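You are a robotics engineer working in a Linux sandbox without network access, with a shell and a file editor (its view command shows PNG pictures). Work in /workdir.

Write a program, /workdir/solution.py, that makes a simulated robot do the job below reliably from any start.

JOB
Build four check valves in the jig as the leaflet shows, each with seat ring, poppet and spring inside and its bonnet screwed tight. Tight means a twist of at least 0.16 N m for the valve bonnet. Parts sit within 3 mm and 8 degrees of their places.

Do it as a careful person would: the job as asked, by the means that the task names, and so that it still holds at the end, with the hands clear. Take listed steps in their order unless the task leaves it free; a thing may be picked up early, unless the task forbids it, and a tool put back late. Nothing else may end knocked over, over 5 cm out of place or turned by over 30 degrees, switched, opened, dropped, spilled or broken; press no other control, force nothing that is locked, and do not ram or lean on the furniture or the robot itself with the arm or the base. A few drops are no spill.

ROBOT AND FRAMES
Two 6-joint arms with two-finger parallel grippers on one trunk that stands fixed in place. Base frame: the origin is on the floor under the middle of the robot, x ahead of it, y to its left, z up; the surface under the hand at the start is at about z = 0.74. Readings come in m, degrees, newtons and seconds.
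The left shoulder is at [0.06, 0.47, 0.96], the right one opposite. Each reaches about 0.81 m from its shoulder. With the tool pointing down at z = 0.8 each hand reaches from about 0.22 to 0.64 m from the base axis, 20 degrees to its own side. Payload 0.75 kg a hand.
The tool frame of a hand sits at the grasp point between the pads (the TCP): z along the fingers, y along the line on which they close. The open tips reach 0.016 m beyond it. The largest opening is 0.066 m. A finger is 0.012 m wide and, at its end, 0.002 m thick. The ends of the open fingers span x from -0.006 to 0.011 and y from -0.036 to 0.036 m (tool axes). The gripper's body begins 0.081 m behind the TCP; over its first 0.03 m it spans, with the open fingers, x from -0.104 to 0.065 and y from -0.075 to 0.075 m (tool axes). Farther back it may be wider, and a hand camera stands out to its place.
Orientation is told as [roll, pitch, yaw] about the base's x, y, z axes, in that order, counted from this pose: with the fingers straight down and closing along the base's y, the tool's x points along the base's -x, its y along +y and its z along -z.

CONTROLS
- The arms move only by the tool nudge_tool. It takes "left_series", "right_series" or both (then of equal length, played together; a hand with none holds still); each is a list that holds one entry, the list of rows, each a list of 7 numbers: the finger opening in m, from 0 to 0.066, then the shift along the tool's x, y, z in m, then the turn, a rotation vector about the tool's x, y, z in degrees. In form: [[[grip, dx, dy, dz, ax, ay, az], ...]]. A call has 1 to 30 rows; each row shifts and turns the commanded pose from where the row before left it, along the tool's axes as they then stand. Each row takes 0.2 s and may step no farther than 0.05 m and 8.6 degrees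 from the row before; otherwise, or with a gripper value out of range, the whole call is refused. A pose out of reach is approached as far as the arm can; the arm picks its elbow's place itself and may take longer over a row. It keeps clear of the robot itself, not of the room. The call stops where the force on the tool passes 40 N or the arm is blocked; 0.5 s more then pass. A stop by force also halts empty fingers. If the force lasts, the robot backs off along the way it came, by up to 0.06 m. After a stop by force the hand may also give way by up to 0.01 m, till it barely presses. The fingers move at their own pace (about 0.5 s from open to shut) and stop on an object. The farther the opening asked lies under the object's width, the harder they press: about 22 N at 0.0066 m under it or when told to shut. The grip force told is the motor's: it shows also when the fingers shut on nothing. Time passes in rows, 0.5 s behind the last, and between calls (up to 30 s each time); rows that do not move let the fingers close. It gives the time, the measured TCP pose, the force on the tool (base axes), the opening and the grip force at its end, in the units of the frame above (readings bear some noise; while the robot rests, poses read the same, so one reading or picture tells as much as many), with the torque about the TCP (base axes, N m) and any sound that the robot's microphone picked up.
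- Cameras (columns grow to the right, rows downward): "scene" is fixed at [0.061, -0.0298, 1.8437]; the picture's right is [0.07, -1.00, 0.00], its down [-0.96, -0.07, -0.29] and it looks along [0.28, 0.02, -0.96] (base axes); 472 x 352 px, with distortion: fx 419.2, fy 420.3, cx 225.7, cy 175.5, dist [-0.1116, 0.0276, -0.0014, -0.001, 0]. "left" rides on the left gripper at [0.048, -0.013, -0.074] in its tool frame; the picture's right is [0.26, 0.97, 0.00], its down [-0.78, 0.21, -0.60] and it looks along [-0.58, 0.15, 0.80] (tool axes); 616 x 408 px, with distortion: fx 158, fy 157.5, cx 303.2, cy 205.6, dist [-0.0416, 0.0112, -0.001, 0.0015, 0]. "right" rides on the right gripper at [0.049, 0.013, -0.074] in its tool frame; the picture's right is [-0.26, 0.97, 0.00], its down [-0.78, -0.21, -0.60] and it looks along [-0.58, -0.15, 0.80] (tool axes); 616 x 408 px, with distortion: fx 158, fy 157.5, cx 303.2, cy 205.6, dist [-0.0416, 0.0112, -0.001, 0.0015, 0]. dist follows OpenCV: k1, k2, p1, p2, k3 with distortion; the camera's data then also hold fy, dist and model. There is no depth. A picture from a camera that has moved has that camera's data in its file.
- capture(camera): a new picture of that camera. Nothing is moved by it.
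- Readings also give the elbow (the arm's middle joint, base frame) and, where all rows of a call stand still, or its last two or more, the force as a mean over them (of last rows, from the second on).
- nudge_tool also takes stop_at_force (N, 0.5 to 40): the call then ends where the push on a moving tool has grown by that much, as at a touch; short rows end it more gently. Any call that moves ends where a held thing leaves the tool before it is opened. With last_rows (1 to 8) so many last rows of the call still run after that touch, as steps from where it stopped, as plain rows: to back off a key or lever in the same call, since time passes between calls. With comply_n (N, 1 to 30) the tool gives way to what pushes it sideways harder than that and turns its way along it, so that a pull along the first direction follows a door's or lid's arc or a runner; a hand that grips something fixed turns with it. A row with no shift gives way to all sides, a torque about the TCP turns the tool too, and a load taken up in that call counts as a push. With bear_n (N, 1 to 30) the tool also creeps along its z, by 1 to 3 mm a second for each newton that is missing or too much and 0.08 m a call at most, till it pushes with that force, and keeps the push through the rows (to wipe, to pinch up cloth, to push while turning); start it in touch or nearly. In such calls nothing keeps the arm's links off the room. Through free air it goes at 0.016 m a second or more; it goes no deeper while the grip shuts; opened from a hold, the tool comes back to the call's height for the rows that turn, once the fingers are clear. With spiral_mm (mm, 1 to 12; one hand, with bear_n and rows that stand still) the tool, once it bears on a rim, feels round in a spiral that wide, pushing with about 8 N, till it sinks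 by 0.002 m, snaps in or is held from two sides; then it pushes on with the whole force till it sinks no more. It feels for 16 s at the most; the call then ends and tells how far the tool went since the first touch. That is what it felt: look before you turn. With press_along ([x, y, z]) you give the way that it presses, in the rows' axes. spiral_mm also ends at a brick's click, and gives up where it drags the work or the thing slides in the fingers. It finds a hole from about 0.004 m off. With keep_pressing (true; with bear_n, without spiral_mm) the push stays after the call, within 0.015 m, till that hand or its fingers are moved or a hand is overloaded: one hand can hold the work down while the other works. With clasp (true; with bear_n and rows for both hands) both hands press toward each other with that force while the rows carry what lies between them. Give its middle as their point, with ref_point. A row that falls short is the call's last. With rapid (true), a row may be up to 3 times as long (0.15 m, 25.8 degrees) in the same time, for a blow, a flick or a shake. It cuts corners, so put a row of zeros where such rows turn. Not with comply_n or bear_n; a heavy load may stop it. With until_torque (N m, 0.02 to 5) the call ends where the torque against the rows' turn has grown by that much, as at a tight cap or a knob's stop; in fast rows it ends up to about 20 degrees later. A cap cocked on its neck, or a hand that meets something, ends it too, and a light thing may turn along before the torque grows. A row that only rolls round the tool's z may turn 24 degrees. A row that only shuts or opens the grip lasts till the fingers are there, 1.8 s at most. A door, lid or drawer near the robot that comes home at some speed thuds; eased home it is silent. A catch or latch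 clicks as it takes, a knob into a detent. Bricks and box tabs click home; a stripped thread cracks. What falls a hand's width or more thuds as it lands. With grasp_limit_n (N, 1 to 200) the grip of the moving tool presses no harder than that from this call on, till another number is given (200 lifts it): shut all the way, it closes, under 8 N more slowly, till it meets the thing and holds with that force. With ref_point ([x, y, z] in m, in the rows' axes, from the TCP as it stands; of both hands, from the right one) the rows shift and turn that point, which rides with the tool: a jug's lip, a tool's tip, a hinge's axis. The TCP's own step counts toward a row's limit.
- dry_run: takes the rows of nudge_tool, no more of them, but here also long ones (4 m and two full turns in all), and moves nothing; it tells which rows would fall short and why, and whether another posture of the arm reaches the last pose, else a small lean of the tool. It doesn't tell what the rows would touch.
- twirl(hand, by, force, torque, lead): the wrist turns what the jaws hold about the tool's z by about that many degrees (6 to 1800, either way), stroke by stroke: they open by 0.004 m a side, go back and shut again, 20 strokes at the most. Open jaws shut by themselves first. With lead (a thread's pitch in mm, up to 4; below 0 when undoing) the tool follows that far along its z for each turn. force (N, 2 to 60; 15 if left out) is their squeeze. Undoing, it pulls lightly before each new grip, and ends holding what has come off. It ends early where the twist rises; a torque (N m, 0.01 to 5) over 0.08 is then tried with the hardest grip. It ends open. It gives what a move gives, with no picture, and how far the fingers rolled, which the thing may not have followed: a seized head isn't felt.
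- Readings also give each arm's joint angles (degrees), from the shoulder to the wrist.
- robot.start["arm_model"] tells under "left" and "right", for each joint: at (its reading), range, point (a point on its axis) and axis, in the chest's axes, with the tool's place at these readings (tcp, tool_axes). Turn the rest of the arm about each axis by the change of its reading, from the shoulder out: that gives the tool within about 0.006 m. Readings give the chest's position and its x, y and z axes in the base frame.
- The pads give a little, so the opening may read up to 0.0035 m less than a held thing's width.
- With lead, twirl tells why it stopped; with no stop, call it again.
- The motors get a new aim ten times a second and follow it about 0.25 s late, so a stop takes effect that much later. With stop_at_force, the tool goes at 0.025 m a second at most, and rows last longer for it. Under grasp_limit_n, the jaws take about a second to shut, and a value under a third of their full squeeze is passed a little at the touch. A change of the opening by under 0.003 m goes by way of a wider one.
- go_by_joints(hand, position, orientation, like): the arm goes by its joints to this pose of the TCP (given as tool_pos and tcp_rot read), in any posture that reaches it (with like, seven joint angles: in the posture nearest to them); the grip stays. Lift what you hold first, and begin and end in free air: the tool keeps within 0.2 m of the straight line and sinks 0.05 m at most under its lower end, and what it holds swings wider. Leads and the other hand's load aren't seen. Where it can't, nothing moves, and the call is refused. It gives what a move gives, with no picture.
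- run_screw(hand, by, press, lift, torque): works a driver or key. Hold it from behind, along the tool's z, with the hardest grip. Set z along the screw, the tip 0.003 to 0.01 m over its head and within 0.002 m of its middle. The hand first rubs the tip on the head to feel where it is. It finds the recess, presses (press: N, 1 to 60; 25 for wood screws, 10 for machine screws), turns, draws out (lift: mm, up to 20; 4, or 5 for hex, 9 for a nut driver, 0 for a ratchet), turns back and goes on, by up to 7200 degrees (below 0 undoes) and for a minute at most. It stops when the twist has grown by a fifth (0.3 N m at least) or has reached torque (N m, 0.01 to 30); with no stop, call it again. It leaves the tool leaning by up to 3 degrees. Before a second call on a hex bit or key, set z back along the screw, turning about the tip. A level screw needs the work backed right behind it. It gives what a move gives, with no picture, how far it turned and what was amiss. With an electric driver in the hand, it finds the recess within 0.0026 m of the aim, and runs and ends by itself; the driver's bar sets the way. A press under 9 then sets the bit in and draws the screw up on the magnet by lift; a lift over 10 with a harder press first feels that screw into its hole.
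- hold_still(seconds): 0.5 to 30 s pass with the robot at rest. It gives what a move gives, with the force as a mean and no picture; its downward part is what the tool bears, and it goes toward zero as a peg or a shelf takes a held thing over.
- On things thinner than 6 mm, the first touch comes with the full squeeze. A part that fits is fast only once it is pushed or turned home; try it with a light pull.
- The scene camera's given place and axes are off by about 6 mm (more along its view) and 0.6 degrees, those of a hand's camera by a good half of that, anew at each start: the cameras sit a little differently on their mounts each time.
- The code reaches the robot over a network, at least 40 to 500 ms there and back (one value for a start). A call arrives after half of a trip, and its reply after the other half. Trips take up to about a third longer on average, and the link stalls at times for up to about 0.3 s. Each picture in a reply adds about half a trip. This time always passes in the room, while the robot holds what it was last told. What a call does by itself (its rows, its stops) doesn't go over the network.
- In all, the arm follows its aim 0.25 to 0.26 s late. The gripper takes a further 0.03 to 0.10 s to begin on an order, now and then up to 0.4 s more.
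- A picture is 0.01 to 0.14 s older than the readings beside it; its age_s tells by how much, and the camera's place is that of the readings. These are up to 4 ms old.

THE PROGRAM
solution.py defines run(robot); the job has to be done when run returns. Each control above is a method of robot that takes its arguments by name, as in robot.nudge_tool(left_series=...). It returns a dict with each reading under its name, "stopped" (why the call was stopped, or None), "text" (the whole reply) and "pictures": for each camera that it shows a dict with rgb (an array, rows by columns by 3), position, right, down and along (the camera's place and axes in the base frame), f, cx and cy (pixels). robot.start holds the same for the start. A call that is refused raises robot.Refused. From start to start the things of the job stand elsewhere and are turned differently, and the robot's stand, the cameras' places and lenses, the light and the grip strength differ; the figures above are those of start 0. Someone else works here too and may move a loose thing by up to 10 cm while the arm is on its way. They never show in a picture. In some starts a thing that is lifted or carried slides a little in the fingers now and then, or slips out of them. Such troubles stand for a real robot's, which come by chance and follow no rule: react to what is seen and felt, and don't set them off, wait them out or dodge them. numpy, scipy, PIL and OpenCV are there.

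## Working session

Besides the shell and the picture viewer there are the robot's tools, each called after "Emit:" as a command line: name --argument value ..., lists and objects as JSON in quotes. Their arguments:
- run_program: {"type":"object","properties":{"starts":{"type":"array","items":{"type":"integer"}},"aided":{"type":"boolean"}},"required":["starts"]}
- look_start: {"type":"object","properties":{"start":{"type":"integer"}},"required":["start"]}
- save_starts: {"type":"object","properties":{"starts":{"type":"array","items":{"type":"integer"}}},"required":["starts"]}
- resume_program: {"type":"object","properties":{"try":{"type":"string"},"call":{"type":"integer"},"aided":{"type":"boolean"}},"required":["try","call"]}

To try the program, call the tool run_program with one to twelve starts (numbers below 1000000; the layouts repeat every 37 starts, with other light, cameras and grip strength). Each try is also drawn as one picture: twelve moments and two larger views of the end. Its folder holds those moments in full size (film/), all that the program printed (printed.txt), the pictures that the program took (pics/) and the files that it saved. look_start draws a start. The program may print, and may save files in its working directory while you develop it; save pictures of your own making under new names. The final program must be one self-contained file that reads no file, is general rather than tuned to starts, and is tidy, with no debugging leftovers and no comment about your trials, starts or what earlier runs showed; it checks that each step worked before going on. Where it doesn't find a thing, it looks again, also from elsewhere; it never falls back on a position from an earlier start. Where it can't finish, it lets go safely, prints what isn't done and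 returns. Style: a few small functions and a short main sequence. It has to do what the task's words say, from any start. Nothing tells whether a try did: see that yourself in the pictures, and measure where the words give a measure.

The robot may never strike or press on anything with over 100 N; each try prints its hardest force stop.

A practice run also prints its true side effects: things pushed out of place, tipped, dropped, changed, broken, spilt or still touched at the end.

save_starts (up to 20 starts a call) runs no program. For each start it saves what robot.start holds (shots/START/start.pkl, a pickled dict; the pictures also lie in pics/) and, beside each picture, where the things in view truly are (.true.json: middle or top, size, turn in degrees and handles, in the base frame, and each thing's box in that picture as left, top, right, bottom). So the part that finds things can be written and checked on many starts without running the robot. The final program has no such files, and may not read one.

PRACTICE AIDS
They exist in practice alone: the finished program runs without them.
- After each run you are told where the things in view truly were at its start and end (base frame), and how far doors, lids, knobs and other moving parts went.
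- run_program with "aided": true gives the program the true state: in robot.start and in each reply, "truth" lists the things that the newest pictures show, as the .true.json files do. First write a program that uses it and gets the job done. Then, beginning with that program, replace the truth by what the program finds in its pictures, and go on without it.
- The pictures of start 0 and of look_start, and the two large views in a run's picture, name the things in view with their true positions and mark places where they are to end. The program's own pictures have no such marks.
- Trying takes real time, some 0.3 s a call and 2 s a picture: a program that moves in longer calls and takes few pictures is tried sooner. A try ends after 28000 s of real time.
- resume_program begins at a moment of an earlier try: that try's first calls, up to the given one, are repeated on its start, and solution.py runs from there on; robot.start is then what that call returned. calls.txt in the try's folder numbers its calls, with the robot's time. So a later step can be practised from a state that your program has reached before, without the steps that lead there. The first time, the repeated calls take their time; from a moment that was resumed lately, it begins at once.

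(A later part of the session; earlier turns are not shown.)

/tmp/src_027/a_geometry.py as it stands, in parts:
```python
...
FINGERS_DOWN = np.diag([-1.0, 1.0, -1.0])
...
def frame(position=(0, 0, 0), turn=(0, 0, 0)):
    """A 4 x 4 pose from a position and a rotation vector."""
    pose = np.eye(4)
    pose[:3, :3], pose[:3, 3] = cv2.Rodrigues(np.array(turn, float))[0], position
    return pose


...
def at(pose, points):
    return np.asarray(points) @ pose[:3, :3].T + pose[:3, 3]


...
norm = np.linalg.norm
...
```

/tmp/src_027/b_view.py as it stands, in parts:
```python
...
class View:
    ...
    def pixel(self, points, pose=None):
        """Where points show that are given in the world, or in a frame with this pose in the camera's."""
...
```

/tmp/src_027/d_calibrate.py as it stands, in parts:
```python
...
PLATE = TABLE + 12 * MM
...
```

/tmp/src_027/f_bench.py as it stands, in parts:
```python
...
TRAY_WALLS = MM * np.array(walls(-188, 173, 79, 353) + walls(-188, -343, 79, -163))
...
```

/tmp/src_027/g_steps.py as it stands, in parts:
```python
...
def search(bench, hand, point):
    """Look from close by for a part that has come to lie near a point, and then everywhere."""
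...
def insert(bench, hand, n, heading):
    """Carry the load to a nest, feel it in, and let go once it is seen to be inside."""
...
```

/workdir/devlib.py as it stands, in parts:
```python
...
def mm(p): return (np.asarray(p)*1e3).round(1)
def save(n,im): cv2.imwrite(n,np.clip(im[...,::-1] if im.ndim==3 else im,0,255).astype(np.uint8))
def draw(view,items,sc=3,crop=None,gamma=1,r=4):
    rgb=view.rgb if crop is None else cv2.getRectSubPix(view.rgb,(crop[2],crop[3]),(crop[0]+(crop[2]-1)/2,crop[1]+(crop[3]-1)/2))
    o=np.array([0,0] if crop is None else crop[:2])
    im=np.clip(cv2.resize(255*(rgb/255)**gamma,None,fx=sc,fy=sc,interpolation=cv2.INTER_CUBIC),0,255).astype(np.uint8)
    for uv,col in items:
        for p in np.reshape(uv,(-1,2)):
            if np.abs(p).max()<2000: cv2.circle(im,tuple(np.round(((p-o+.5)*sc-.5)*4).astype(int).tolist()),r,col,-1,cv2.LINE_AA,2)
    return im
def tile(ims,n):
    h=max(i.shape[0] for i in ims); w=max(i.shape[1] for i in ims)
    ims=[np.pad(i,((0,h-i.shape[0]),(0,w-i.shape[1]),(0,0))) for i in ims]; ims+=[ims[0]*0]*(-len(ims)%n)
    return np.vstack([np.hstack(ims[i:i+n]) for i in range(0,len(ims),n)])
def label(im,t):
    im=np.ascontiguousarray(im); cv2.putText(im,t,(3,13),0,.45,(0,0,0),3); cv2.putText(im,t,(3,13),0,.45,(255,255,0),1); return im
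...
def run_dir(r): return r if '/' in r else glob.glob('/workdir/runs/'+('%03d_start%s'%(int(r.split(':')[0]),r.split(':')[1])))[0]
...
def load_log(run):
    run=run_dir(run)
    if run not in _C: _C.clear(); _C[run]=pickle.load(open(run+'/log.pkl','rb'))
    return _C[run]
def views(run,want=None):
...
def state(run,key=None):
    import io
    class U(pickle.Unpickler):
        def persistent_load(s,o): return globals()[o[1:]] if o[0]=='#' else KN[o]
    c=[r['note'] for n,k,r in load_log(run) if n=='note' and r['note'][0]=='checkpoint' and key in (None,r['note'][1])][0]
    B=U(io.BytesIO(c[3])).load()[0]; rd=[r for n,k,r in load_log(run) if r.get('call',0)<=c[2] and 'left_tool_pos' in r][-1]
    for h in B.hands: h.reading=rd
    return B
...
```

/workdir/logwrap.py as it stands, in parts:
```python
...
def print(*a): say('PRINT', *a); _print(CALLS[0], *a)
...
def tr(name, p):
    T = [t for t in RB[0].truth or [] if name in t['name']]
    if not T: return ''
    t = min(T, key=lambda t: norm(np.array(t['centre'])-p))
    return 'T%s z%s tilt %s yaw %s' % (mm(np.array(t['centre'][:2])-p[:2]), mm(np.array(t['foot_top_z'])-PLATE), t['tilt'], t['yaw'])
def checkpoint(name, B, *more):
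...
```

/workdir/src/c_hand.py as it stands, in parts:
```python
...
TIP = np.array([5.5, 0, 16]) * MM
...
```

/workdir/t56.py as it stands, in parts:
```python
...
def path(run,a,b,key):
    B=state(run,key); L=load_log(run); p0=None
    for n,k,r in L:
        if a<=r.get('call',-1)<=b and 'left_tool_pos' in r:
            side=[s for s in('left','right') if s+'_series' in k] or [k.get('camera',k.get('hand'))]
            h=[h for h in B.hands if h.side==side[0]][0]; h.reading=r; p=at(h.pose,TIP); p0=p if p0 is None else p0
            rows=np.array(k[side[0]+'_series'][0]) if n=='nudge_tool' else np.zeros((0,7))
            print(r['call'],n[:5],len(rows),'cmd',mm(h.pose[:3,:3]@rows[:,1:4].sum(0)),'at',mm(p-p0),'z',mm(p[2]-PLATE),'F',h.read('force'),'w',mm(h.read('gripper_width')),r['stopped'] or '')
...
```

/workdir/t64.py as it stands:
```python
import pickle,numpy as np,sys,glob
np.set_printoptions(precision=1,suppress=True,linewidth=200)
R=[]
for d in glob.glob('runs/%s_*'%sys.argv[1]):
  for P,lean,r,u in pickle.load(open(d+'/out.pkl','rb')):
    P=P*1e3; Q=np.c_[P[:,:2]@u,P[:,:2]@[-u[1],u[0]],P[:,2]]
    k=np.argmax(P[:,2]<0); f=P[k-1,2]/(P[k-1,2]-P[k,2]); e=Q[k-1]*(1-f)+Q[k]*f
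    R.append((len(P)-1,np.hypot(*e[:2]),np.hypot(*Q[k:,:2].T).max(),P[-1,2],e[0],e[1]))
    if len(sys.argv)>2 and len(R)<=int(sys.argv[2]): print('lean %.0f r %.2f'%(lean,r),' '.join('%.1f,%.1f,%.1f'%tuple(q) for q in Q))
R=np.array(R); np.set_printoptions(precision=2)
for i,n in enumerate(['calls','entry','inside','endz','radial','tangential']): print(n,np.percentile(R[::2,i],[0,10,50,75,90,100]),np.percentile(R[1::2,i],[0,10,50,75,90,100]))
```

View /workdir/start0/pics/000_scene.png

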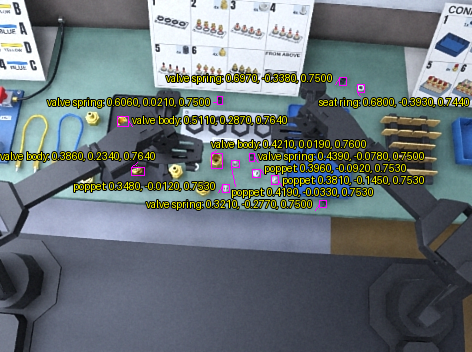

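```bash
cd /workdir; awk '$1>=275 && $1<=300' runs/027_start24/log.txt | cut -c1-190; echo; grep -h "CONFIRM" runs/027_start1[3-5]/log.txt | cut -c1-150 | head -24; grep -c "" runs/027_start*/log.txt; grep -h "lowered to" runs/027_start13/log.txt | cut -c1-100
```

```text
275    loose [ 674.  -359.5  737.9] yaw -0.0 tilt 0.0 0.66 T[-8.  -1.5] z[-12.  -4.] tilt 0 yaw -5.0
279    loose [ 674.1 -359.6  737.6] yaw -0.0 tilt 0.0 0.66 T[-8.1 -1.4] z[-12.  -4.] tilt 0 yaw -5.0
281    load [ 0.4 -0.7  1.2] change [ 0.6 -0.8 -0. ] [-0.3 -0.8  0. ] 0.62 w 19.5 T[-8.7 -0.8] z[-11.  -3.] tilt 0 yaw -5.0
281    gripped 19.5 24.9 [ 668.6 -359.6  727.3]
281  insert 0 35
285    load [ 0.5 -0.8  1.4] change [-0.  -0.  -0.1] [ 0.1  0.1 -0. ] 0.61 w 18.9 T[-6.4 -2.4] z[54. 62.] tilt 1 yaw 20.0
285    target [-0.1  0.4] 0.52 jig 0.90 off [0.6 0.5 0.2] AT [-0.6 -1.2 51.9]
287    load [ 0.5 -0.8  1.3] change [ 0.  -0.   0.1] [-0.1 -0.2 -0. ] 0.60 w 18.9 T[-6.9 -3. ] z[47. 56.] tilt 2 yaw 20.0
287    target [0.  0.4] 0.56 jig 0.88 off [0.7 0.8 0.2] AT [ 0.1  0.5 45.1]
288    lower from [-0.6 -0.1 42.2]
293    lowered to [ 0.3  0.4 37.4] [-8.5 -8.1  4.5]
294    load [ 0.5 -0.8  1.2] change [-0.   0.   0.1] [ 0.2 -0.2  0. ] 0.63 w 18.9 T[-7.1 -2.9] z[39. 48.] tilt 2 yaw 19.0
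294    target [-0.   0.4] 0.57 jig 0.85 off [0.9 0.6 0.4] AT [-0.   0.3 37.6]
298    placed seat ring 0 [ 0.4  0.3 13.8] yaw 0.0 tilt 0.0 0.33
298    CONFIRM seat ring 0 [ 0.4  0.3 13.8] yaw 0.0 tilt 0.0 0.33 T[-4.3 -1.6] z[10. 39.] tilt 106 yaw 114.0
298 STEP fit seat ring 2 t=520
298  pick seat ring left (15, np.int64(-45)) [432.  165.8 742. ] yaw 0.0 tilt 0.0

208    CONFIRM body 2 [ 0.3  0.2 -0.7] yaw 58.8 tilt 0.0 0.67 T[0.7 5.2] z[ 0. 40.] tilt 0 yaw 30.0
239    CONFIRM body 1 [ 0.6 -0.2  0.4] yaw 0.3 tilt 0.0 0.65 T[1.5 5.1] z[ 0. 40.] tilt 0 yaw -90.0
270    CONFIRM body 3 [-0.5 -0.2 -0.3] yaw 0.0 tilt 0.0 0.63 T[-0.   3.2] z[ 0. 40.] tilt 0 yaw 90.0
299    CONFIRM body 0 [-0.5  0.4 -0. ] yaw -0.2 tilt 0.0 0.66 T[2.2 4.1] z[ 0. 40.] tilt 0 yaw -150.0
334    CONFIRM seat ring 2 [ 0.2 -0.1 14.6] yaw 0.0 tilt 0.0 0.77 T[0.7 4.2] z[14. 22.] tilt 0 yaw -151.0
360    CONFIRM seat ring 1 [ 0.5 -0.6 15.8] yaw 0.0 tilt 0.0 0.81 T[2.5 5.1] z[14. 22.] tilt 0 yaw -113.0
391    CONFIRM seat ring 3 [-0.2  0.1 13.4] yaw -0.0 tilt 0.0 0.46 T[-0.   3.2] z[14. 22.] tilt 0 yaw -92.0
421    CONFIRM seat ring 0 [-0.4 -0.7 15.1] yaw -0.0 tilt 0.0 0.74 T[3.2 3.1] z[14. 22.] tilt 0 yaw 113.0
448    CONFIRM poppet 2 [-0.6  0.2 21. ] yaw -0.0 tilt 0.0 0.79 T[0.7 3.2] z[22. 48.] tilt 0 yaw 175.0
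478    CONFIRM poppet 1 [ 0.3 -0.2 23.1] yaw 0.0 tilt 0.0 0.60 T[1.5 5.1] z[22. 48.] tilt 0 yaw 133.0
506    CONFIRM poppet 3 [-0.  -0.3 22.8] yaw -0.0 tilt 0.0 0.74 T[1.  4.2] z[22. 48.] tilt 0 yaw -157.0
542    CONFIRM poppet 0 [ 0.8 -0.2 23.3] yaw 0.0 tilt 0.0 0.66 T[3.2 5.1] z[22. 48.] tilt 0 yaw 153.0
570    CONFIRM spring 2 [-0.5 -0.2 27.2] yaw 0.0 tilt 0.0 0.68 T[0.7 3.2] z[28. 49.] tilt 0 yaw -149.0
596    CONFIRM spring 1 [ 0.1 -0.3 28.8] yaw 0.0 tilt 0.0 0.66 T[2.5 5.1] z[28. 49.] tilt 0 yaw 90.0
624    CONFIRM spring 3 [-0.1 -0.1 28.2] yaw -0.0 tilt 0.0 0.70 T[1.  4.2] z[28. 49.] tilt 0 yaw 153.0
653    CONFIRM spring 0 [-0.1  0.2 27. ] yaw 0.0 tilt 0.0 0.82 T[1.2 3.1] z[28. 49.] tilt 0 yaw -141.0
681    CONFIRM bonnet 2 [-0.6  0.3 32.5] yaw 20.3 tilt 0.0 0.71 
854    CONFIRM bonnet 1 [ 0.4  0.3 33.3] yaw 50.2 tilt 0.0 0.76 
1026    CONFIRM bonnet 3 [-0.4  0.1 33.1] yaw 15.5 tilt 0.0 0.75 
1227    CONFIRM bonnet 0 [ 0.3  0.1 33.7] yaw 50.2 tilt 0.0 0.76 
140    CONFIRM body 1 [-0.4  0.2 -0.2] yaw 0.2 tilt 0.0 0.60 T[5.4 3.3] z[ 0. 40.] tilt 0 yaw -30.0
174    CONFIRM body 0 [ 0.3 -0.2  0.7] yaw 0.3 tilt 0.0 0.62 T[6.1 4.3] z[ 0. 40.] tilt 0 yaw -150.0
210    CONFIRM body 2 [-0.3  0.  -0. ] yaw -0.2 tilt 0.0 0.62 T[4.7 3.4] z[ 0. 40.] tilt 0 yaw 30.0
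242    CONFIRM body 3 [-0.1  0.3 -0.5] yaw -0.0 tilt 0.0 0.65 T[3.  4.4] z[ 0. 40.] tilt 0 yaw 90.0
runs/027_start13/log.txt:518
runs/027_start14/log.txt:194
runs/027_start15/log.txt:96
runs/027_start16/log.txt:167
runs/027_start17/log.txt:562
runs/027_start18/log.txt:459
runs/027_start19/log.txt:508
runs/027_start20/log.txt:182
runs/027_start21/log.txt:101
runs/027_start22/log.txt:408
runs/027_start23/log.txt:446
runs/027_start24/log.txt:1111
144    lowered to [ 2.1 -1.6 -3.1] [-4.2  5.8  9.2]
173    lowered to [ 1.5  2.7 -0.2] [14.2 13.4  6.3]
203    lowered to [-0.3 -0.5  0.2] [ 6.2 -5.9  3. ]
234    lowered to [-0.1  0.1  0.7] [ -9.7 -10.7   2.4]
265    lowered to [-0.3 -0.4 -0. ] [-12.8  13.7   1.5]
294    lowered to [-0.6 -0.2  0.3] [-16.8  22.6   5.4]
329    lowered to [ 0.8 -1.2 37.1] [8.  9.4 7.1]
355    lowered to [-0.1 -0.7 35.6] [-14.3 -15.5   1.6]
386    lowered to [ 1.4 -0.8 37.9] [-6.5 -7.6  6.9]
410    lowered to [ 1.5 -2.6 36.5] [4.8 4.9 9.6]
416    lowered to [ 1.4 -1.3 36.7] [2.6 2.1 6.8]
443    lowered to [-1.4  1.2 27.5] [3.8 6.3 1.8]
473    lowered to [-0.3  0.4 29.9] [3.5 3.6 4. ]
501    lowered to [ 0.4  0.2 30.4] [ 2.3 -2.4  5.2]
537    lowered to [ 0.5  0.3 31.5] [1.1 1.3 4.3]
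565    lowered to [ 0.2  0.2 31.4] [2.3 3.9 3.7]
591    lowered to [-0.6  0.5 31.6] [-8.1 -6.5  1.5]
619    lowered to [-1.2  0.8 33.4] [-6.8 -9.1  4.3]
648    lowered to [-0.5 -0.1 33.2] [-4.2 -2.6  5.2]
676    lowered to [-0.3 -0.5 32.9] [ 2.8 -3.1  5. ]
849    lowered to [ 0.1 -0.6 33.5] [0.4 1.4 8.1]
1021    lowered to [-0.3 -0.8 33.4] [ 1.  -2.7 10.7]
1193    lowered to [ 0.7 -1.8 -0.2] [ 2.6 -6.   8.4]
1222    lowered to [ 0.  -0.3 33.1] [-14.9 -12.4   4.5]
```

```bash
cd /workdir; cat > t65.py <<'E'
# vision error of the load relative to its valve, against truth, at hover looks
from devlib import *
import re
R={}
for run in sorted(glob.glob('runs/%03d_*'%int(sys.argv[1]))):
    L=load_log(run); truth={}; last=None
    for n,k,r in L:
        if r.get('truth'): last=r['truth']
        if 'call' in r: truth[r['call']]=last
    kind=None
    for l in open(run+'/log.txt'):
        w=l.split()
        if len(w)<2: continue
        if w[1]=='pick': kind=w[2]; side=w[4] if kind=='seat' else w[3]; lean=int(re.search(r'\((\d+)',l).group(1))
        if w[1]=='insert': n=int(w[2]); hd=float(w[3]); first_=True; B=None
        if w[1]=='target' and kind!='body':
            at_=np.array(re.search(r'AT \[(.*?)\]',l).group(1).split(),float); T=truth[int(w[0])]
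            if at_[2]<(50 if kind=='spring' else 42): continue
            name={'seat':'seat ring'}.get(kind,kind)
            ld=[t for t in T if name in t['name'] and t['foot_top_z'][0]>PLATE+.036]
            if len(ld)!=1: continue
            ld=ld[0]; bs=[t for t in T if 'body' in t['name'] and norm(np.subtract(t['centre'],ld['centre'])[:2])<.01]
            if not bs: continue
            d=(np.array(ld['centre'])-bs[0]['centre'])*1e3; H={'seat':8,'poppet':26,'spring':21,'bonnet':46}[kind]
            d[2]=(ld['centre'][2]-PLATE)*1e3-H/2
            e=d-np.array([-at_[1],at_[0],at_[2]]); a=np.radians(hd)
            R.setdefault(kind,[]).append((int(run.split('start')[1]),side=='left',lean,e[0]*np.cos(a)+e[1]*np.sin(a),-e[0]*np.sin(a)+e[1]*np.cos(a),e[2]))
np.set_printoptions(precision=1)
for k,r in R.items():
    r=np.array(r); print(k,len(r),'mean',r[:,3:].mean(0),'sd',r[:,3:].std(0),'corr',np.corrcoef(r[:,3],r[:,5])[0,1].round(2))
    print('   ',' '.join('%d%s:%s'%(s,'RL'[int(h)],r[(r[:,0]==s)&(r[:,1]==h),3:].mean(0)) for s,h in sorted(set(map(tuple,r[:,:2])))))
E
python t65.py 27
```

```text
seat 77 mean [-1.   0.   0.4] sd [1.  1.  0.8] corr -0.36
    13R:[-1.3  0.1  0.1] 14R:[-0.9  1.1 -0.2] 16R:[-0.6 -0.   0.1] 16L:[0.1 1.9 1. ] 17R:[-1.5 -0.   0.3] 17L:[ 0.2 -1.2  0.6] 18R:[-0.5  0.9  0.5] 19R:[-0.8 -0.4  0.2] 19L:[-2.   0.5  0.7] 20R:[-0.6  0.7 -0.8] 20L:[-0.2 -0.7  0.8] 22R:[-2.   0.5  0.4] 22L:[-0.4 -1.4  0.8] 23R:[-1.8  0.4  0.4] 23L:[-2.4  1.   0.2] 24R:[-2.4  0.7  2. ] 24L:[-1.4 -1.4  0.8]
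poppet 63 mean [ 1.3 -0.1 -0.9] sd [1.2 0.8 1.1] corr 0.1
    13R:[ 1.1 -0.5 -1.4] 13L:[ 0.6  0.7 -1.8] 17R:[ 0.2  0.2 -0.9] 17L:[ 3.6 -0.2 -0.4] 18R:[ 1.7 -0.1 -1.8] 19R:[ 1.3 -0.9 -1.1] 19L:[ 1.6  2.2 -0.2] 22R:[ 0.3  0.4 -1. ] 22L:[ 2.3 -1.  -2. ] 23R:[ 1.4 -0.5 -1. ] 23L:[3.3 2.  1.9] 24R:[ 0.4 -0.2 -0.3] 24L:[ 1.1 -0.3 -0.9]
spring 80 mean [-1.5  0.2  1.2] sd [1.4 0.9 1.1] corr -0.23
    13R:[-0.3  0.1  0.3] 17R:[-1.4  0.3  0.6] 17L:[ 0.5 -1.2  0.9] 18R:[-0.9  0.8  0.8] 19R:[-1.  -0.1  1.3] 19L:[-6.5 -0.6  1.6] 22R:[-2.3 -0.   0.7] 22L:[-0.9 -1.2  1.7] 23R:[-1.7  0.8  0.4] 24R:[-1.9  0.5  1.8]
bonnet 4 mean [ 1.1 -0.8 -0.9] sd [0.5 0.2 0.3] corr 0.92
    19R:[ 1.3 -1.  -0.8] 24L:[ 0.8 -0.7 -1. ]
```

```bash
cd /workdir; cat > t66.py <<'E'
from devlib import *
import re,collections
S=collections.defaultdict(list)
for run in sorted(glob.glob('runs/%03d_*'%int(sys.argv[1]))):
    cur=None
    for l in open(run+'/log.txt'):
        w=l.split()
        if len(w)<2: continue
        if w[1]=='pick': kind=w[2]; cur=None
        if w[1]=='set_down': cur=None
        if w[1]=='insert': cur=[run.split('start')[1]+'/'+w[0],0,0,[]]; S[kind].append(cur)
        if cur and w[1]=='lower': cur[1]+=1
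        if cur and w[1]=='wiggle': cur[2]+=1
        if cur and w[1]=='lowered': cur[3].append(re.search(r'\[(.*?)\]',l).group(1).split()[2])
for k,r in S.items():
    print(k,len(r),'clean',sum(c[1]==1 and c[2]==0 for c in r),'|',' '.join('%s:%dw%d(%s)'%(c[0],c[1],c[2],','.join(c[3])) for c in r if not(c[1]==1 and c[2]==0)))
# standing parts: bias of the last loose sighting in z by kind, near the jig
Z=collections.defaultdict(list)
for run in sorted(glob.glob('runs/%03d_*'%int(sys.argv[1]))):
    seq=[]
    for l in open(run+'/log.txt'):
        w=l.split()
        if len(w)<2: continue
        if w[1]=='pick': kind=w[2]; seq=[]
        if w[1]=='loose' and 'T[' in l:
            p=np.array(re.search(r'\[(.*?)\]',l).group(1).split(),float); z=float(re.search(r'z\[(.*?)\]',l).group(1).split()[0])+752
            if abs(z-742)<4: seq.append(p[2]-z)
        if w[1]=='gripped' and len(seq)>2: Z[kind].append((seq[0],seq[1],seq[-1]))
for k,z in Z.items(): print(k,len(z),np.mean(z,0).round(1),np.std(z,0).round(1))
E
python t66.py 27; python - <<'E'
import json,glob
seen={}
for f in glob.glob('/workdir/shots/*/pics/*.true.json')[:40]:
    d=json.load(open(f)); d=d if isinstance(d,list) else d.get('things',d)
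    for t in d:
        if t['name'] not in seen: seen[t['name']]=t
for k,t in seen.items(): print(str(t)[:260])
E
```

```text
body 47 clean 30 | 14/220:1w1(0.1) 15/71:1w1(0.6) 15/157:1w1(0.5) 16/158:1w1(-0.2) 17/131:1w1(0.5) 18/182:1w1(0.2) 18/209:1w1(0.4) 20/190:1w1(-1.1) 20/245:1w1(-1.1) 21/558:1w1(-0.3) 21/586:1w1(-0.) 22/99:1w1(-0.9) 23/95:1w1(0.4) 23/125:1w1(-0.1) 23/180:0w0() 23/259:1w3(4.5) 24/160:1w1(0.3)
seat 40 clean 35 | 13/400:2w0(36.5,36.7) 14/406:0w0() 16/306:0w0() 20/393:0w0() 23/329:3w0(38.,38.,38.2)
poppet 30 clean 21 | 17/620:6w15(40.4,39.,39.2,38.3,38.1,38.3) 17/801:1w4(32.8) 17/845:1w1(31.7) 18/667:1w1(28.9) 19/411:2w2(24.5,31.6) 23/511:1w3(29.9) 23/572:1w1(30.2) 24/433:6w15(34.8,34.4,33.6,34.1,33.6,34.) 24/569:1w2(34.3)
spring 32 clean 23 | 17/943:2w0(29.3,32.8) 19/546:1w8(35.7) 22/510:2w1(31.2,32.2) 23/637:1w1(33.2) 24/720:6w13(36.8,37.3,37.3,37.4,37.1,37.5) 24/852:6w13(37.4,37.9,37.5,37.8,37.6,37.4) 24/979:6w14(36.9,37.6,37.8,37.8,37.9,38.) 24/1110:6w16(38.5,37.4,37.4,36.4,36.3,36.) 24/1251:6w9(36.9,36.6,35.3,35.,35.1,35.5)
bonnet 16 clean 10 | 17/1046:1w1(34.4) 18/862:0w0() 19/1035:1w1(34.7) 22/660:1w1(34.3) 23/727:1w3(34.8) 24/1625:6w22(41.4,38.3,38.3,38.5,39.5,39.4)
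seat 47 [-0.2 -0.6 -0.9] [1.2 1.2 1.2]
body 56 [-0.6 -1.  -1. ] [1.2 1.  1. ]
poppet 37 [1.  1.  0.9] [1.3 1.1 0.8]
spring 37 [-1.  -1.4 -1.1] [1.5 1.4 1.2]
bonnet 8 [-0.4 -0.7 -0.9] [1.8 2.  1.9]
{'name': 'valve body', 'centre': [0.412, 0.045, 0.76], 'size': [0.032, 0.037, 0.04], 'yaw': -1.0, 'tilt': 0, 'foot_top_z': [0.74, 0.78], 'box': [252, 147, 267, 167]}
{'name': 'seat ring', 'centre': [0.417, 0.132, 0.744], 'size': [0.021, 0.021, 0.008], 'yaw': 138.0, 'tilt': 0, 'foot_top_z': [0.74, 0.748], 'box': [241, 182, 250, 191]}
{'name': 'poppet', 'centre': [0.365, 0.004, 0.753], 'size': [0.02, 0.02, 0.026], 'yaw': 132.0, 'tilt': 0, 'foot_top_z': [0.74, 0.766], 'box': [278, 148, 287, 159]}
{'name': 'valve spring', 'centre': [0.37, 0.113, 0.75], 'size': [0.016, 0.016, 0.021], 'yaw': 18.0, 'tilt': 0, 'foot_top_z': [0.74, 0.761], 'box': [264, 179, 271, 190]}
```

```bash
cd /workdir; cat > t67.py <<'E'
from devlib import *
import re,collections
S=collections.defaultdict(list); Bd=[]
for run in sum([sorted(glob.glob('runs/%03d_*'%int(a))) for a in sys.argv[1:]],[]):
    low=None; hov=None
    for l in open(run+'/log.txt'):
        w=l.split()
        if len(w)<2: continue
        g=lambda p:np.array(re.search(p+r'\[(.*?)\]',l).group(1).split(),float)
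        if w[1]=='pick': kind=w[2]; low=None; hov=None
        if w[1]=='insert': hd=np.radians(float(w[3]))
        if w[1]=='lowered': low=np.array(re.findall(r'\[(.*?)\]',l)[1].split(),float)
        if w[1]=='load' and 'T[' in l: T=g('T'); Z=g('z')
        if w[1]=='target' and low is not None: S[kind].append((*g('AT '),low[2])); low=None
        elif w[1]=='target' and kind=='body' and hov is None and g('AT ')[2]<20: hov=(T,g('AT '),Z.mean()-20)
        if w[1]=='CONFIRM' and kind=='body' and 'T[' in l and hov:
            e=hov[0]-g('T'); Bd.append((e[0]*np.cos(hd)+e[1]*np.sin(hd),-e[0]*np.sin(hd)+e[1]*np.cos(hd),hov[2]-hov[1][2]))
print('body true-est',np.mean(Bd,0).round(1),np.std(Bd,0).round(1))
for k in('body','bonnet'): print(k,' '.join('%.1f(%.0f)'%(r[2],r[3]) for r in S[k]))
E
python t67.py 27; ls runs | cut -c1-3 | uniq -c | tail -14 | tr '\n' ' '
```

```text
body true-est [ 0.2 -0.4 -0.3] [0.8 0.8 0.6]
body -0.3(3) 0.6(2) -0.1(2) 0.3(5) 0.0(3) 1.2(4) 0.3(4) 0.3(-0) 0.8(2) 0.5(11) 0.8(2) 0.7(6) 0.4(2) -0.1(10) 0.1(6) 0.3(0) 0.9(8) -1.0(10) -0.0(6) 0.3(3) 0.3(3) 0.1(3) 0.5(8) 0.6(3) 0.3(5) 0.8(5) 0.7(5) -0.6(7) -0.9(0) -0.4(4) -0.8(1) -0.1(2) -0.1(0) -0.0(3) -0.7(2) 0.1(2) -0.1(7) -0.2(3) 1.0(10) 0.1(1) -0.3(4) 5.5(9) 0.0(3) 0.4(3) 0.2(2) 0.1(4)
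bonnet 33.3(5) 33.3(8) 33.3(11) 33.4(4) 35.0(10) 33.5(2) 33.4(5) 35.7(7) 34.8(7) 35.4(8) 32.7(2) 40.5(9) 38.7(9) 38.4(9) 39.2(6) 39.6(5) 39.7(6) 32.9(4) 33.1(3) 33.3(5)
      1 021       1 022       1 023       3 024       1 025       6 026      12 027       3 028       1 029       1 030       1 031       3 032       1 033       3 034 
```

```bash
cd /workdir; cat > t68.py <<'E'
from devlib import *
import re,collections
S=collections.defaultdict(list)
for run in sum([sorted(glob.glob('runs/%03d_*'%int(a))) for a in sys.argv[1:]],[]):
    pl=[]
    for l in open(run+'/log.txt'):
        w=l.split()
        if len(w)<2: continue
        if w[1]=='pick': pl=[]
        if w[1]=='placed': pl.append(float(w[-1]))
        if w[1]=='CONFIRM':
            k=w[2]; p=np.array(re.search(r'\[(.*?)\]',l).group(1).split(),float); t=l[l.find('T['):].strip() if 'T[' in l else ''
            z=np.array(re.search(r'z\[(.*?)\]',l).group(1).split(),float) if t else None
            seat={'body':0,'seat':14,'poppet':22,'spring':28,'bonnet':33}[k]
            bad=t and (abs(z[0]-seat)>1.1 or int(t.split('tilt')[1].split()[0])>3)
            S[k].append((min(pl),'%s/%s %s dz%.1f %s'%(run.split('start')[1],w[0],pl,p[2]-seat,t if bad else ''),bad))
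for k,r in S.items():
    print(k,len(r),np.percentile([x[0] for x in r if not x[2]],[0,10,50,90]))
    for x in sorted(r):
        if x[2] or x[0]<.5: print('    ',x[1])
E
python t68.py 27
```

```text
body 46 [0.46  0.535 0.62  0.66 ]
     19/240 [0.46] dz-0.1 
seat 37 [0.    0.425 0.755 0.86 ]
     17/611 [0.0, 0.74] dz0.7 
     22/348 [0.0, 0.8] dz0.7 
     23/465 [0.0, 0.69] dz-0.3 
     24/298 [0.33] dz-0.2 T[-4.3 -1.6] z[10. 39.] tilt 106 yaw 114.0
     23/310 [0.39] dz-0.1 
     13/391 [0.46] dz-0.6 
     22/313 [0.46] dz0.9 
poppet 28 [0.37  0.546 0.63  0.732]
     23/533 [0.34] dz-0.5 T[ 3.4 -5.8] z[29. 65.] tilt 37 yaw 116.0
     19/447 [0.35] dz0.8 T[ 8.1 -3.3] z[21. 54.] tilt 19 yaw -100.0
     23/563 [0.37] dz0.9 
     24/591 [0.38] dz0.5 T[-3.3 -0.6] z[34. 60.] tilt 0 yaw -100.0
spring 28 [0.3   0.406 0.65  0.786]
     23/625 [0.3, 0.54] dz-1.1 
     17/975 [0.31] dz-0.6 
     19/583 [0.4] dz-0.8 
     19/621 [0.41] dz0.3 
     18/751 [0.42] dz-0.3 
     18/780 [0.44] dz-0.4 
     23/718 [0.46] dz-0.4 
     24/1353 [0.46] dz0.2 T[-5.3 -1.6] z[40. 61.] tilt 0 yaw -30.0
bonnet 14 [0.27  0.291 0.73  0.76 ]
     23/853 [0.31, 0.27] dz0.0 
     22/782 [0.32, 0.3] dz0.0 
     17/1164 [0.37, 0.32] dz0.0 
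     19/1060 [0.34, 0.43] dz-0.1 T[3.  3.7] z[30. 86.] tilt 13 yaw -40.0
     24/2147 [0.69] dz-0.6 T[ -3.1 -65.6] z[28. 74.] tilt 0 yaw -19.0
     19/848 [0.72] dz-0.6 T[-166.9  228.7] z[-8. 38.] tilt 0 yaw 16.0
     19/681 [0.74] dz0.0 T[-167.   292.7] z[-8. 38.] tilt 0 yaw 16.0
     24/1482 [0.74] dz-0.9 T[-224.9  303.4] z[-12.  34.] tilt 0 yaw -45.0
     24/1799 [0.74] dz-0.1 T[-225.3  367.4] z[-12.  34.] tilt 0 yaw -45.0
```

```bash
cd /workdir; for s in 13 14 15 16 17 18 19 20 21 22 23 24; do echo "== $s: $(grep PRINT runs/027_start$s/log.txt | sed 's/PRINT trying again: the//; s/PRINT//' | cut -c1-48 | head -9 | tr '\n' ';')"; done; grep -h "slipped" runs/0[12]*/log.txt | wc -l; grep  "slipped" runs/0[12]*/log.txt | cut -c1-110
```

```text
== 13: 511  poppet is no longer where it was;
== 14: 365  fingers do not get down round the seat ring;393  fingers do not get down round the seat ring;410  seat ring has slipped out;925  stopped: no seat ring is to be found within;925  not done: valve 1 from the right lacks popp;
== 15: 183 re is no longer room to grip the body from t;217 re is no longer room to grip the body from t;250  body is no longer where it was;263  body is no longer where it was;778  stopped: no body is to be found within reac;778  not done: valve 1 from the right lacks body;
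== 16: 307  trying again: stopped in row 16 (right hand;312  seat ring has slipped out;829  stopped: no seat ring is to be found within;829  not done: valve 1 from the right lacks seat;
== 17: 379  fingers do not get down round the seat ring;424  fingers do not get down round the seat ring;469  fingers do not get down round the seat ring;514  fingers do not get down round the seat ring;559  fingers do not get down round the seat ring;715  poppet does not go in;1170  bonnet is not seen on its valve;1173  bonnet is not seen on its valve;1176  bonnet is not seen on its valve;
== 18: 145  body is no longer where it was;413  fingers do not get down round the seat ring;458  fingers do not get down round the seat ring;476  seat ring is no longer where it was;521  fingers do not get down round the seat ring;566  fingers do not get down round the seat ring;686  poppet is no longer where it was;783  spring is no longer where it was;866  bonnet is not seen in the fingers;
== 19: 1063  bonnet is not seen on its valve;1066  bonnet is not seen on its valve;1069  bonnet is not seen on its valve;1072  bonnet is not seen on its valve;1075  bonnet is not seen on its valve;1078  bonnet is not seen on its valve;1081  bonnet is not seen on its valve;1084  bonnet is not seen on its valve;1087  bonnet is not seen on its valve;
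== 20: 398  trying again: stopped in row 3 (left hand):;914  stopped: no seat ring is to be found within;914  not done: valve 1 from the right lacks popp;
== 21: 126  trying again: stopped in row 16 (left hand);228  bonnet is no longer where it was;328  bonnet is no longer where it was;452  body is no longer where it was;1050  stopped: no body is to be found within rea;1050  not done: valve 1 from the right lacks sea;
== 22: 61  body is no longer where it was;788  bonnet is not seen on its valve;791  bonnet is not seen on its valve;794  bonnet is not seen on its valve;797  bonnet is not seen on its valve;800  bonnet is not seen on its valve;803  bonnet is not seen on its valve;806  bonnet is not seen on its valve;809  bonnet is not seen on its valve;
== 23: 181  trying again: stopped in row 10 (right hand;378 re is no longer room to grip the seat ring f;856  bonnet is not seen on its valve;859  bonnet is not seen on its valve;862  bonnet is not seen on its valve;865  bonnet is not seen on its valve;868  bonnet is not seen on its valve;871  bonnet is not seen on its valve;874  bonnet is not seen on its valve;
== 24: 539  poppet does not go in;824  spring does not go in;952  spring does not go in;1081  spring does not go in;1223  spring does not go in;1751  bonnet does not go in;1940  bonnet is not yet tight;
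2
runs/027_start14/log.txt:410 PRINT trying again: the seat ring has slipped out
runs/027_start16/log.txt:312 PRINT trying again: the seat ring has slipped out
```

```bash
cd /workdir; for a in "14 394 412" "16 296 314" "20 385 402" "21 112 130" "23 170 186" "18 855 870"; do set -- $a; echo "== $1"; awk -v a=$2 -v b=$3 '$1>=a && $1<=b' runs/027_start$1/log.txt | grep -E "pick|gripped|insert|set_down|!|PRINT|load" | cut -c1-200; done; python - <<'E'
import sys; sys.path.insert(0,'/workdir')
from devlib import *
for s,name,c0 in ((14,'ring',400),(16,'ring',300),(20,'ring',390),(21,'body',118),(23,'body',175)):
    seen={}
    for n,k,r in load_log('27:%d'%s):
        for t in r.get('truth') or []:
            if name in t['name']:
                key=(tuple(np.round(np.array(t['centre'])/.006)),round(t['tilt']/20))
                if key not in seen:
                    seen[key]=1
                    if c0<r.get('call',0)<c0+90: print(s,r.get('call'),mm(t['centre']),t['tilt'])
    print(s,'jig',mm(state('27:%d'%s).jig[:3,3]))
E
```

```text
== 14
397  pick seat ring left (35, np.int64(-105)) [ 303.7 -145.1  742. ] yaw 0.0 tilt 0.0
406    load [ 3.1  1.3 -3. ] change [ 2.1  2.8 -0.1] [-0.  -0.2  0. ] 0.62 w 22.0 T[6.3 1.6] z[-8.  0.] tilt 0 yaw 4.0
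406    gripped 22.0 33.4 [ 296.1 -145.4  733.3]
406  insert 3 -55
410 PRINT trying again: the seat ring has slipped out
== 16
297  pick seat ring right (10, np.int64(0)) [ 447.  -393.6  742. ] yaw 0.0 tilt 0.0
306    load [-0.9  1.1  0.6] change [-0.2  1.1 -0.1] [ 0.  -0.6  0. ] 0.65 w 22.3 T[-5.9  1.6] z[-8.  0.] tilt 0 yaw 174.0
306    gripped 22.3 32.5 [ 441.6 -392.1  731.2]
306  insert 0 30
307    ! nudge_tool stopped in row 16 (right hand): the force on the tool passed its limit at 40 N (the readings are from after the stop); the commanded pose is now the measured one []
307 PRINT trying again: stopped in row 16 (right hand): the force on the tool passed its limit at 40 N (the readings are from after the stop); the commanded pose is now the measured one
309  set_down [ 447.1 -392.1  741.5] (np.float64(0.0),)
312 PRINT trying again: the seat ring has slipped out
== 20
393    load [ 2.1 -0.1  2.3] change [-0.9  0.8 -0.1] [-0.2  0.4 -0. ] 0.72 w 18.9 T[-1.3  1.7] z[-12.  -3.] tilt 4 yaw 147.0
393    gripped 18.9 26.7 [355.4  31.1 728.5]
393  insert 3 -45
397    load [ 2.1 -0.1  2.1] change [-0.1  0.   0.2] [0.  0.7 0. ] 0.67 w 18.9 T[-3.6  1.8] z[59. 68.] tilt 3 yaw 152.0
398    ! nudge_tool stopped in row 3 (left hand): the held thing left the tool; the commanded pose is now the measured one []
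398 PRINT trying again: stopped in row 3 (left hand): the held thing left the tool; the commanded pose is now the measured one
== 21
114  pick body left (20, np.int64(-25)) [603.  142.4 742. ] yaw 0.0 tilt 0.0
125    load [-1.1  0.1 -1.3] change [-0.5 -0.4 -0.1] [-0.   0.4 -0.5] 0.69 w 28.9 T[-1.2  2.6] z[-12.  28.] tilt 0 yaw 175.0
125    gripped 28.9 24.3 [596.2 141.9 744.2]
125  set_down [392.2  32.  740. ] (np.int64(-70),)
126    ! nudge_tool stopped in row 16 (left hand): the held thing left the tool; the commanded pose is now the measured one []
126 PRINT trying again: stopped in row 16 (left hand): the held thing left the tool; the commanded pose is now the measured one
== 23
180    load [ 0.6 -0.3 -1.4] change [0.5 0.2 0.1] [ 0.1 -0.2 -0.1] 0.67 w 29.1 T[-1.3 -3. ] z[-12.  28.] tilt 0 yaw 71.0
180    gripped 29.1 33.1 [426.4 -14.8 745.2]
180  insert 1 25
181    ! nudge_tool stopped in row 10 (right hand): the held thing left the tool; the commanded pose is now the measured one []
181 PRINT trying again: stopped in row 10 (right hand): the held thing left the tool; the commanded pose is now the measured one
186  pick body right (20, np.int64(90)) [432.3 -18.1 742. ] yaw 10.0 tilt 0.0
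== 18
862    load [-1.8 -0.  -1.1] change [ 0.  -0.9  0.1] [-0.5 -0.3 -0. ] 0.70 w 33.8 
862    gripped 33.8 29.2 [420.9 175.1 740.1]
862  insert 3 -45
866    load [-1.8  0.2 -0.5] change [ 0.  -0.2 -0.5] [ 0.5  1.  37.3] 0.27 w 14.1 
866 PRINT trying again: the bonnet is not seen in the fingers
867  set_down [426.4 175.1 743.1] (np.float64(-38.118980905062244),)
14 405 [ 436. -163.  754.] 0
14 407 [ 283. -201.  756.] 92
14 407 [473. -56. 770.] 0
14 407 [ 377. -217.  754.] 98
14 jig [469.   35.7 752. ]
16 307 [ 491. -369.  755.] 126
16 307 [ 559. -209.  756.] 8
16 308 [ 480. -406.  750.] 90
16 jig [480.6 -60.4 752. ]
20 394 [455. 137. 812.] 4
20 395 [475. 135. 812.] 3
20 396 [474. 135. 816.] 3
20 398 [473. 136. 776.] 90
20 jig [476.1  37.8 752. ]
21 126 [627. 141. 756.] 90
21 jig [524.2  37.3 752. ]
23 197 [556. -99. 819.] 0
23 198 [575. -92. 820.] 0
23 199 [576. -91. 799.] 0
23 201 [575. -92. 788.] 1
23 203 [574. -93. 782.] 0
23 205 [574. -92. 781.] 0
23 207 [575. -92. 775.] 0
23 230 [477.  78. 818.] 0
23 231 [443. -33. 817.] 1
23 234 [445. -32. 774.] 1
23 236 [443. -31. 768.] 1
23 237 [443. -32. 763.] 1
23 239 [444. -33. 760.] 1
23 260 [ 561. -143.  824.] 1
23 261 [ 576. -156.  818.] 0
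23 262 [ 577. -155.  797.] 0
23 264 [ 576. -156.  787.] 1
23 jig [577.1 -57.2 752. ]
```

```bash
cd /workdir; python t64.py 034 14 | cut -c1-230
```

```text
lean 39 r 0.59 -2.7,1.0,11.5 -0.9,-0.1,9.0 0.9,-1.2,7.3 -0.2,-1.2,1.8 0.0,0.0,0.4 0.9,0.2,-1.6 1.6,0.1,-2.2 1.6,0.1,-2.2 2.1,0.2,-2.0 2.7,0.3,-2.0 2.5,0.2,-3.7 2.5,0.2,-3.9 2.4,0.1,-4.1 2.4,0.0,-4.2 2.3,-0.2,-4.3
lean 26 r 0.62 -3.6,-0.4,8.6 -2.3,-0.6,8.9 0.4,0.2,8.0 -0.2,-0.1,3.7 -0.8,0.1,-0.6 0.3,-0.1,-2.3 0.4,0.1,-3.0 0.5,-0.0,-3.1 0.8,-0.4,-3.6 0.9,-0.3,-3.6 0.9,-0.3,-3.6 1.4,-0.4,-3.6 1.2,-0.4,-4.5
lean 21 r 0.57 1.4,-1.3,13.7 0.4,1.0,10.2 0.2,0.6,6.6 -0.0,0.6,2.9 0.0,0.4,2.0 -0.0,0.3,1.5 -1.1,0.4,-5.6
lean 33 r 0.62 -0.6,-0.9,12.8 -1.1,-0.7,12.2 -2.4,-0.9,4.5 -0.7,-0.6,4.5 0.6,0.9,4.1 2.2,0.2,5.1 0.6,0.5,3.7 -1.1,-0.5,2.2 0.1,0.3,2.4 -1.3,-0.1,-2.3 -0.9,0.1,-3.9 -0.8,0.1,-3.9 -0.7,0.1,-5.4
lean 38 r 0.64 -1.8,-0.1,8.8 -0.5,-0.9,6.9 0.9,0.9,5.5 0.1,-0.5,0.8 -0.5,-0.5,-1.4 -0.1,-0.7,-2.5 -0.3,-0.7,-4.0 -0.1,-0.8,-4.1 0.6,-0.9,-3.7 0.4,-0.9,-5.6
lean 40 r 0.62 1.3,2.0,12.6 0.8,1.9,11.4 2.0,1.2,11.7 -0.2,-0.0,7.1 0.2,-0.4,6.0 1.1,0.4,2.5 -0.1,0.4,1.1 -0.1,-0.0,-0.9 -1.0,-0.1,-4.2 -0.9,-0.4,-4.8
lean 31 r 0.57 -0.7,-0.6,16.4 -2.0,0.2,9.8 0.6,-0.0,8.1 0.5,-0.8,3.6 0.4,-0.9,3.4 0.4,0.4,3.3 -0.5,-0.3,2.5 0.4,-0.2,3.1 -1.1,0.1,-2.0 -0.8,0.1,-4.0 -0.4,-0.0,-4.0 -0.6,0.3,-4.9
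lean 16 r 0.57 -0.8,-1.0,13.6 -1.3,-0.8,11.5 -0.5,-0.5,7.3 2.4,-0.6,7.2 1.9,-0.2,3.9 0.3,-0.3,1.9 -0.2,-0.6,0.6 0.4,-0.2,0.1 -0.3,-0.4,-2.8 -0.9,-0.4,-5.5
lean 27 r 0.52 1.6,0.2,14.3 -0.7,0.3,8.1 1.5,0.3,7.0 0.7,0.7,4.2 -0.4,0.5,2.0 -0.1,-0.2,2.0 -0.0,-0.1,0.8 -0.0,0.0,-0.5 -0.6,-0.2,-2.0 0.1,-0.2,-4.0 -0.0,-0.2,-4.3 -0.2,-0.3,-5.6
lean 33 r 0.54 0.1,0.9,14.1 0.7,1.2,13.8 -0.1,0.3,9.8 0.6,-0.1,7.1 1.6,-0.2,3.5 0.0,0.3,1.9 -0.8,0.0,0.0 -0.5,-0.3,-1.0 -0.5,0.0,-2.0 -0.8,0.1,-3.8 -0.7,0.0,-3.8 -0.1,-0.3,-4.9
lean 33 r 0.64 -4.8,-0.9,11.3 0.2,0.4,9.0 0.5,0.4,7.4 1.0,0.4,3.2 0.7,1.5,2.4 0.9,0.1,1.8 1.1,-0.3,1.9 -0.1,0.3,1.4 0.1,-0.1,0.0 0.2,-0.0,-1.6 1.4,0.1,-0.9 1.5,0.1,-1.2 1.4,0.1,-1.6 1.7,0.2,-2.6 1.7,0.1,-3.4 1.6,0.1,-3.7 1.0,0.2,-
lean 37 r 0.69 -2.6,0.4,9.7 -1.0,0.3,11.6 0.9,0.3,10.1 0.5,0.6,6.7 -0.1,-0.6,2.4 1.6,-0.2,2.5 0.0,0.7,1.6 0.6,-0.2,0.1 1.3,-0.4,0.1 1.4,-0.3,-0.7 1.2,-0.4,-1.1 1.2,-0.3,-1.5 0.8,-0.1,-4.5
lean 18 r 0.61 2.6,3.1,15.0 0.6,-0.3,10.2 -1.3,-1.1,6.8 0.2,-0.3,4.6 -1.2,-0.4,-0.9 -0.9,-0.7,-2.0 -0.6,-0.4,-3.3 -0.6,-0.4,-3.5 -1.1,-0.8,-6.9
lean 19 r 0.59 -1.0,-0.0,16.1 -1.4,0.1,14.2 -2.0,0.4,9.3 -0.3,0.2,4.9 0.0,0.0,1.9 1.2,-0.3,0.7 1.3,-0.5,-0.7 2.3,-0.8,-1.2 2.0,-0.8,-3.0 2.2,-0.8,-3.1 2.6,-0.9,-3.7 2.6,-1.0,-3.8 2.6,-1.1,-4.0 3.1,-1.2,-4.1 2.9,-1.1,-5.6
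calls [ 6.   6.9  9.5 11.  15.  16. ] [ 7.    8.   11.   12.75 14.2  25.  ]
entry [0.05 0.13 0.55 0.83 1.05 1.73] [0.07 0.19 0.72 0.97 1.28 1.57]
inside [0.21 0.63 1.1  1.45 1.9  2.77] [0.56 0.76 1.27 1.6  2.21 3.33]
endz [-6.91 -5.63 -5.03 -4.57 -4.39 -4.32] [-6.05 -5.64 -4.86 -4.5  -4.36 -3.8 ]
radial [-1.59 -0.85 -0.13  0.19  0.59  0.9 ] [-1.37 -0.77 -0.14  0.5   1.    1.31]
tangential [-1.6  -0.47 -0.09  0.09  0.28  0.68] [-0.9  -0.35 -0.02  0.29  0.53  1.19]
```

```bash
cd /workdir; python - <<'E'
from devlib import *
def path(run,side,a,b):
    for n,k,r in load_log(run):
        if a<=r.get('call',0)<=b and 'left_tool_pos' in r:
            P=frame(r[side+'_tool_pos']); P[:3,:3]=Rotation.from_euler('xyz',r[side+'_tcp_rot'],degrees=True).as_matrix()@FINGERS_DOWN
            print(r['call'],n,'%.1f'%r['time_s'],mm(at(P,TIP)),r[side+'_force'],r[side+'_gripper_width'],len(k.get(side+'_series',[[]])[0]))
path('27:20','left',384,394)
import re
for kind in ('seat','poppet','spring','body','bonnet'):
  R=[]
  for f in glob.glob('runs/027*/log.txt'):
    prev=None
    for l in open(f):
        w=l.split()
        if len(w)>2 and w[1]=='pick': k=w[2]; lean=np.radians(int(re.search(r'\((\d+)',l).group(1)))
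        if len(w)>2 and w[1]=='gripped' and k==kind:
            g=np.array(re.search(r'\[(.*?)\]',prev).group(1).split(),float); R.append((-g[0]*np.cos(lean)+g[2]*np.sin(lean),g[0]*np.sin(lean)+g[2]*np.cos(lean),float(w[2])))
        prev=l
  print(kind,'out',np.percentile(R,[0,10,50,90,100],axis=0).T.round(1).tolist())
E
```

```text
384 nudge_tool 652.6 [360.3  34.8 748.4] [6.3, -9.6, -4.0] 0.0321 4
385 nudge_tool 654.0 [360.   36.5 747.6] [7.1, -10.7, -4.5] 0.0321 4
387 nudge_tool 656.2 [360.5  34.9 745.2] [-9.2, 12.9, 1.9] 0.0321 4
388 nudge_tool 657.6 [360.9  35.8 747.3] [10.5, -12.9, -7.4] 0.0321 4
389 nudge_tool 659.0 [360.5  35.9 745.3] [-9.5, 11.7, 3.2] 0.0321 4
390 nudge_tool 660.5 [359.5  35.9 746.4] [2.6, -2.6, -6.3] 0.0321 4
392 nudge_tool 662.7 [360.5  34.  749.1] [2.3, -3.0, 0.5] 0.0189 3
394 nudge_tool 667.8 [457.1 137.9 816.6] [-12.1, 8.4, 1.9] 0.0189 19
seat out [[-4.3, -1.5, 0.4, 1.8, 2.9], [-0.7, -0.3, 0.4, 2.0, 3.8], [18.9, 19.0, 19.2, 19.4, 22.3]]
poppet out [[-2.5, -1.6, -0.4, 1.3, 2.8], [-2.3, -1.5, -0.0, 0.9, 5.3], [8.3, 8.4, 8.6, 8.7, 8.7]]
spring out [[-2.6, -1.0, 0.4, 1.4, 2.4], [-2.3, -1.4, -0.5, 0.7, 2.4], [13.8, 13.8, 14.4, 14.8, 14.8]]
body out [[-3.9, -1.7, -0.3, 0.6, 1.5], [-2.3, -1.7, -0.2, 1.2, 2.5], [28.5, 28.5, 29.2, 29.4, 29.6]]
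bonnet out [[-3.3, -1.4, 0.1, 0.7, 1.3], [-1.6, -1.1, -0.1, 0.6, 1.2], [33.5, 33.7, 33.8, 33.9, 33.9]]
```

```bash
cd /workdir; cat > t69.py <<'E'
from devlib import *
ims=[]
for run,near in (('27:14',397),('27:16',297),('27:17',370),('27:18',400)):
    B=state(run,'survey'); c=[int(l.split()[0]) for l in open(run_dir(run)+'/log.txt') if ' loose ' in l and int(l.split()[0])>near][0]
    for v in views(run,{c}):
        pts=np.vstack([at(B.station,np.linspace([w[0],w[1],w[4]],[w[2],w[3],w[4]],60)) for w in TRAY_WALLS])
        ims.append(label(draw(v,[(v.pixel(pts),(255,0,0))],1.2,r=3),'%s %d'%(run,c)))
save('v/a.png',tile(ims,2))
E
python t69.py
```

```text
Traceback (most recent call last):
  File "/workdir/t69.py", line 4, in <module>
    B=state(run,'survey'); c=[int(l.split()[0]) for l in open(run_dir(run)+'/log.txt') if ' loose ' in l and int(l.split()[0])>near][0]
  File "/workdir/devlib.py", line 56, in state
    c=[r['note'] for n,k,r in load_log(run) if n=='note' and r['note'][0]=='checkpoint' and key in (None,r['note'][1])][0]
      ~~~~~~~~~~~~~~~~~~~~~~~~~~~~~~~~~~~~~~~~~~~~~~~~~~~~~~~~~~~~~~~~~~~~~~~~~~~~~~~~~~~~~~~~~~~~~~~~~~~~~~~~~~~~~~~~~^^^
IndexError: list index out of range
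```

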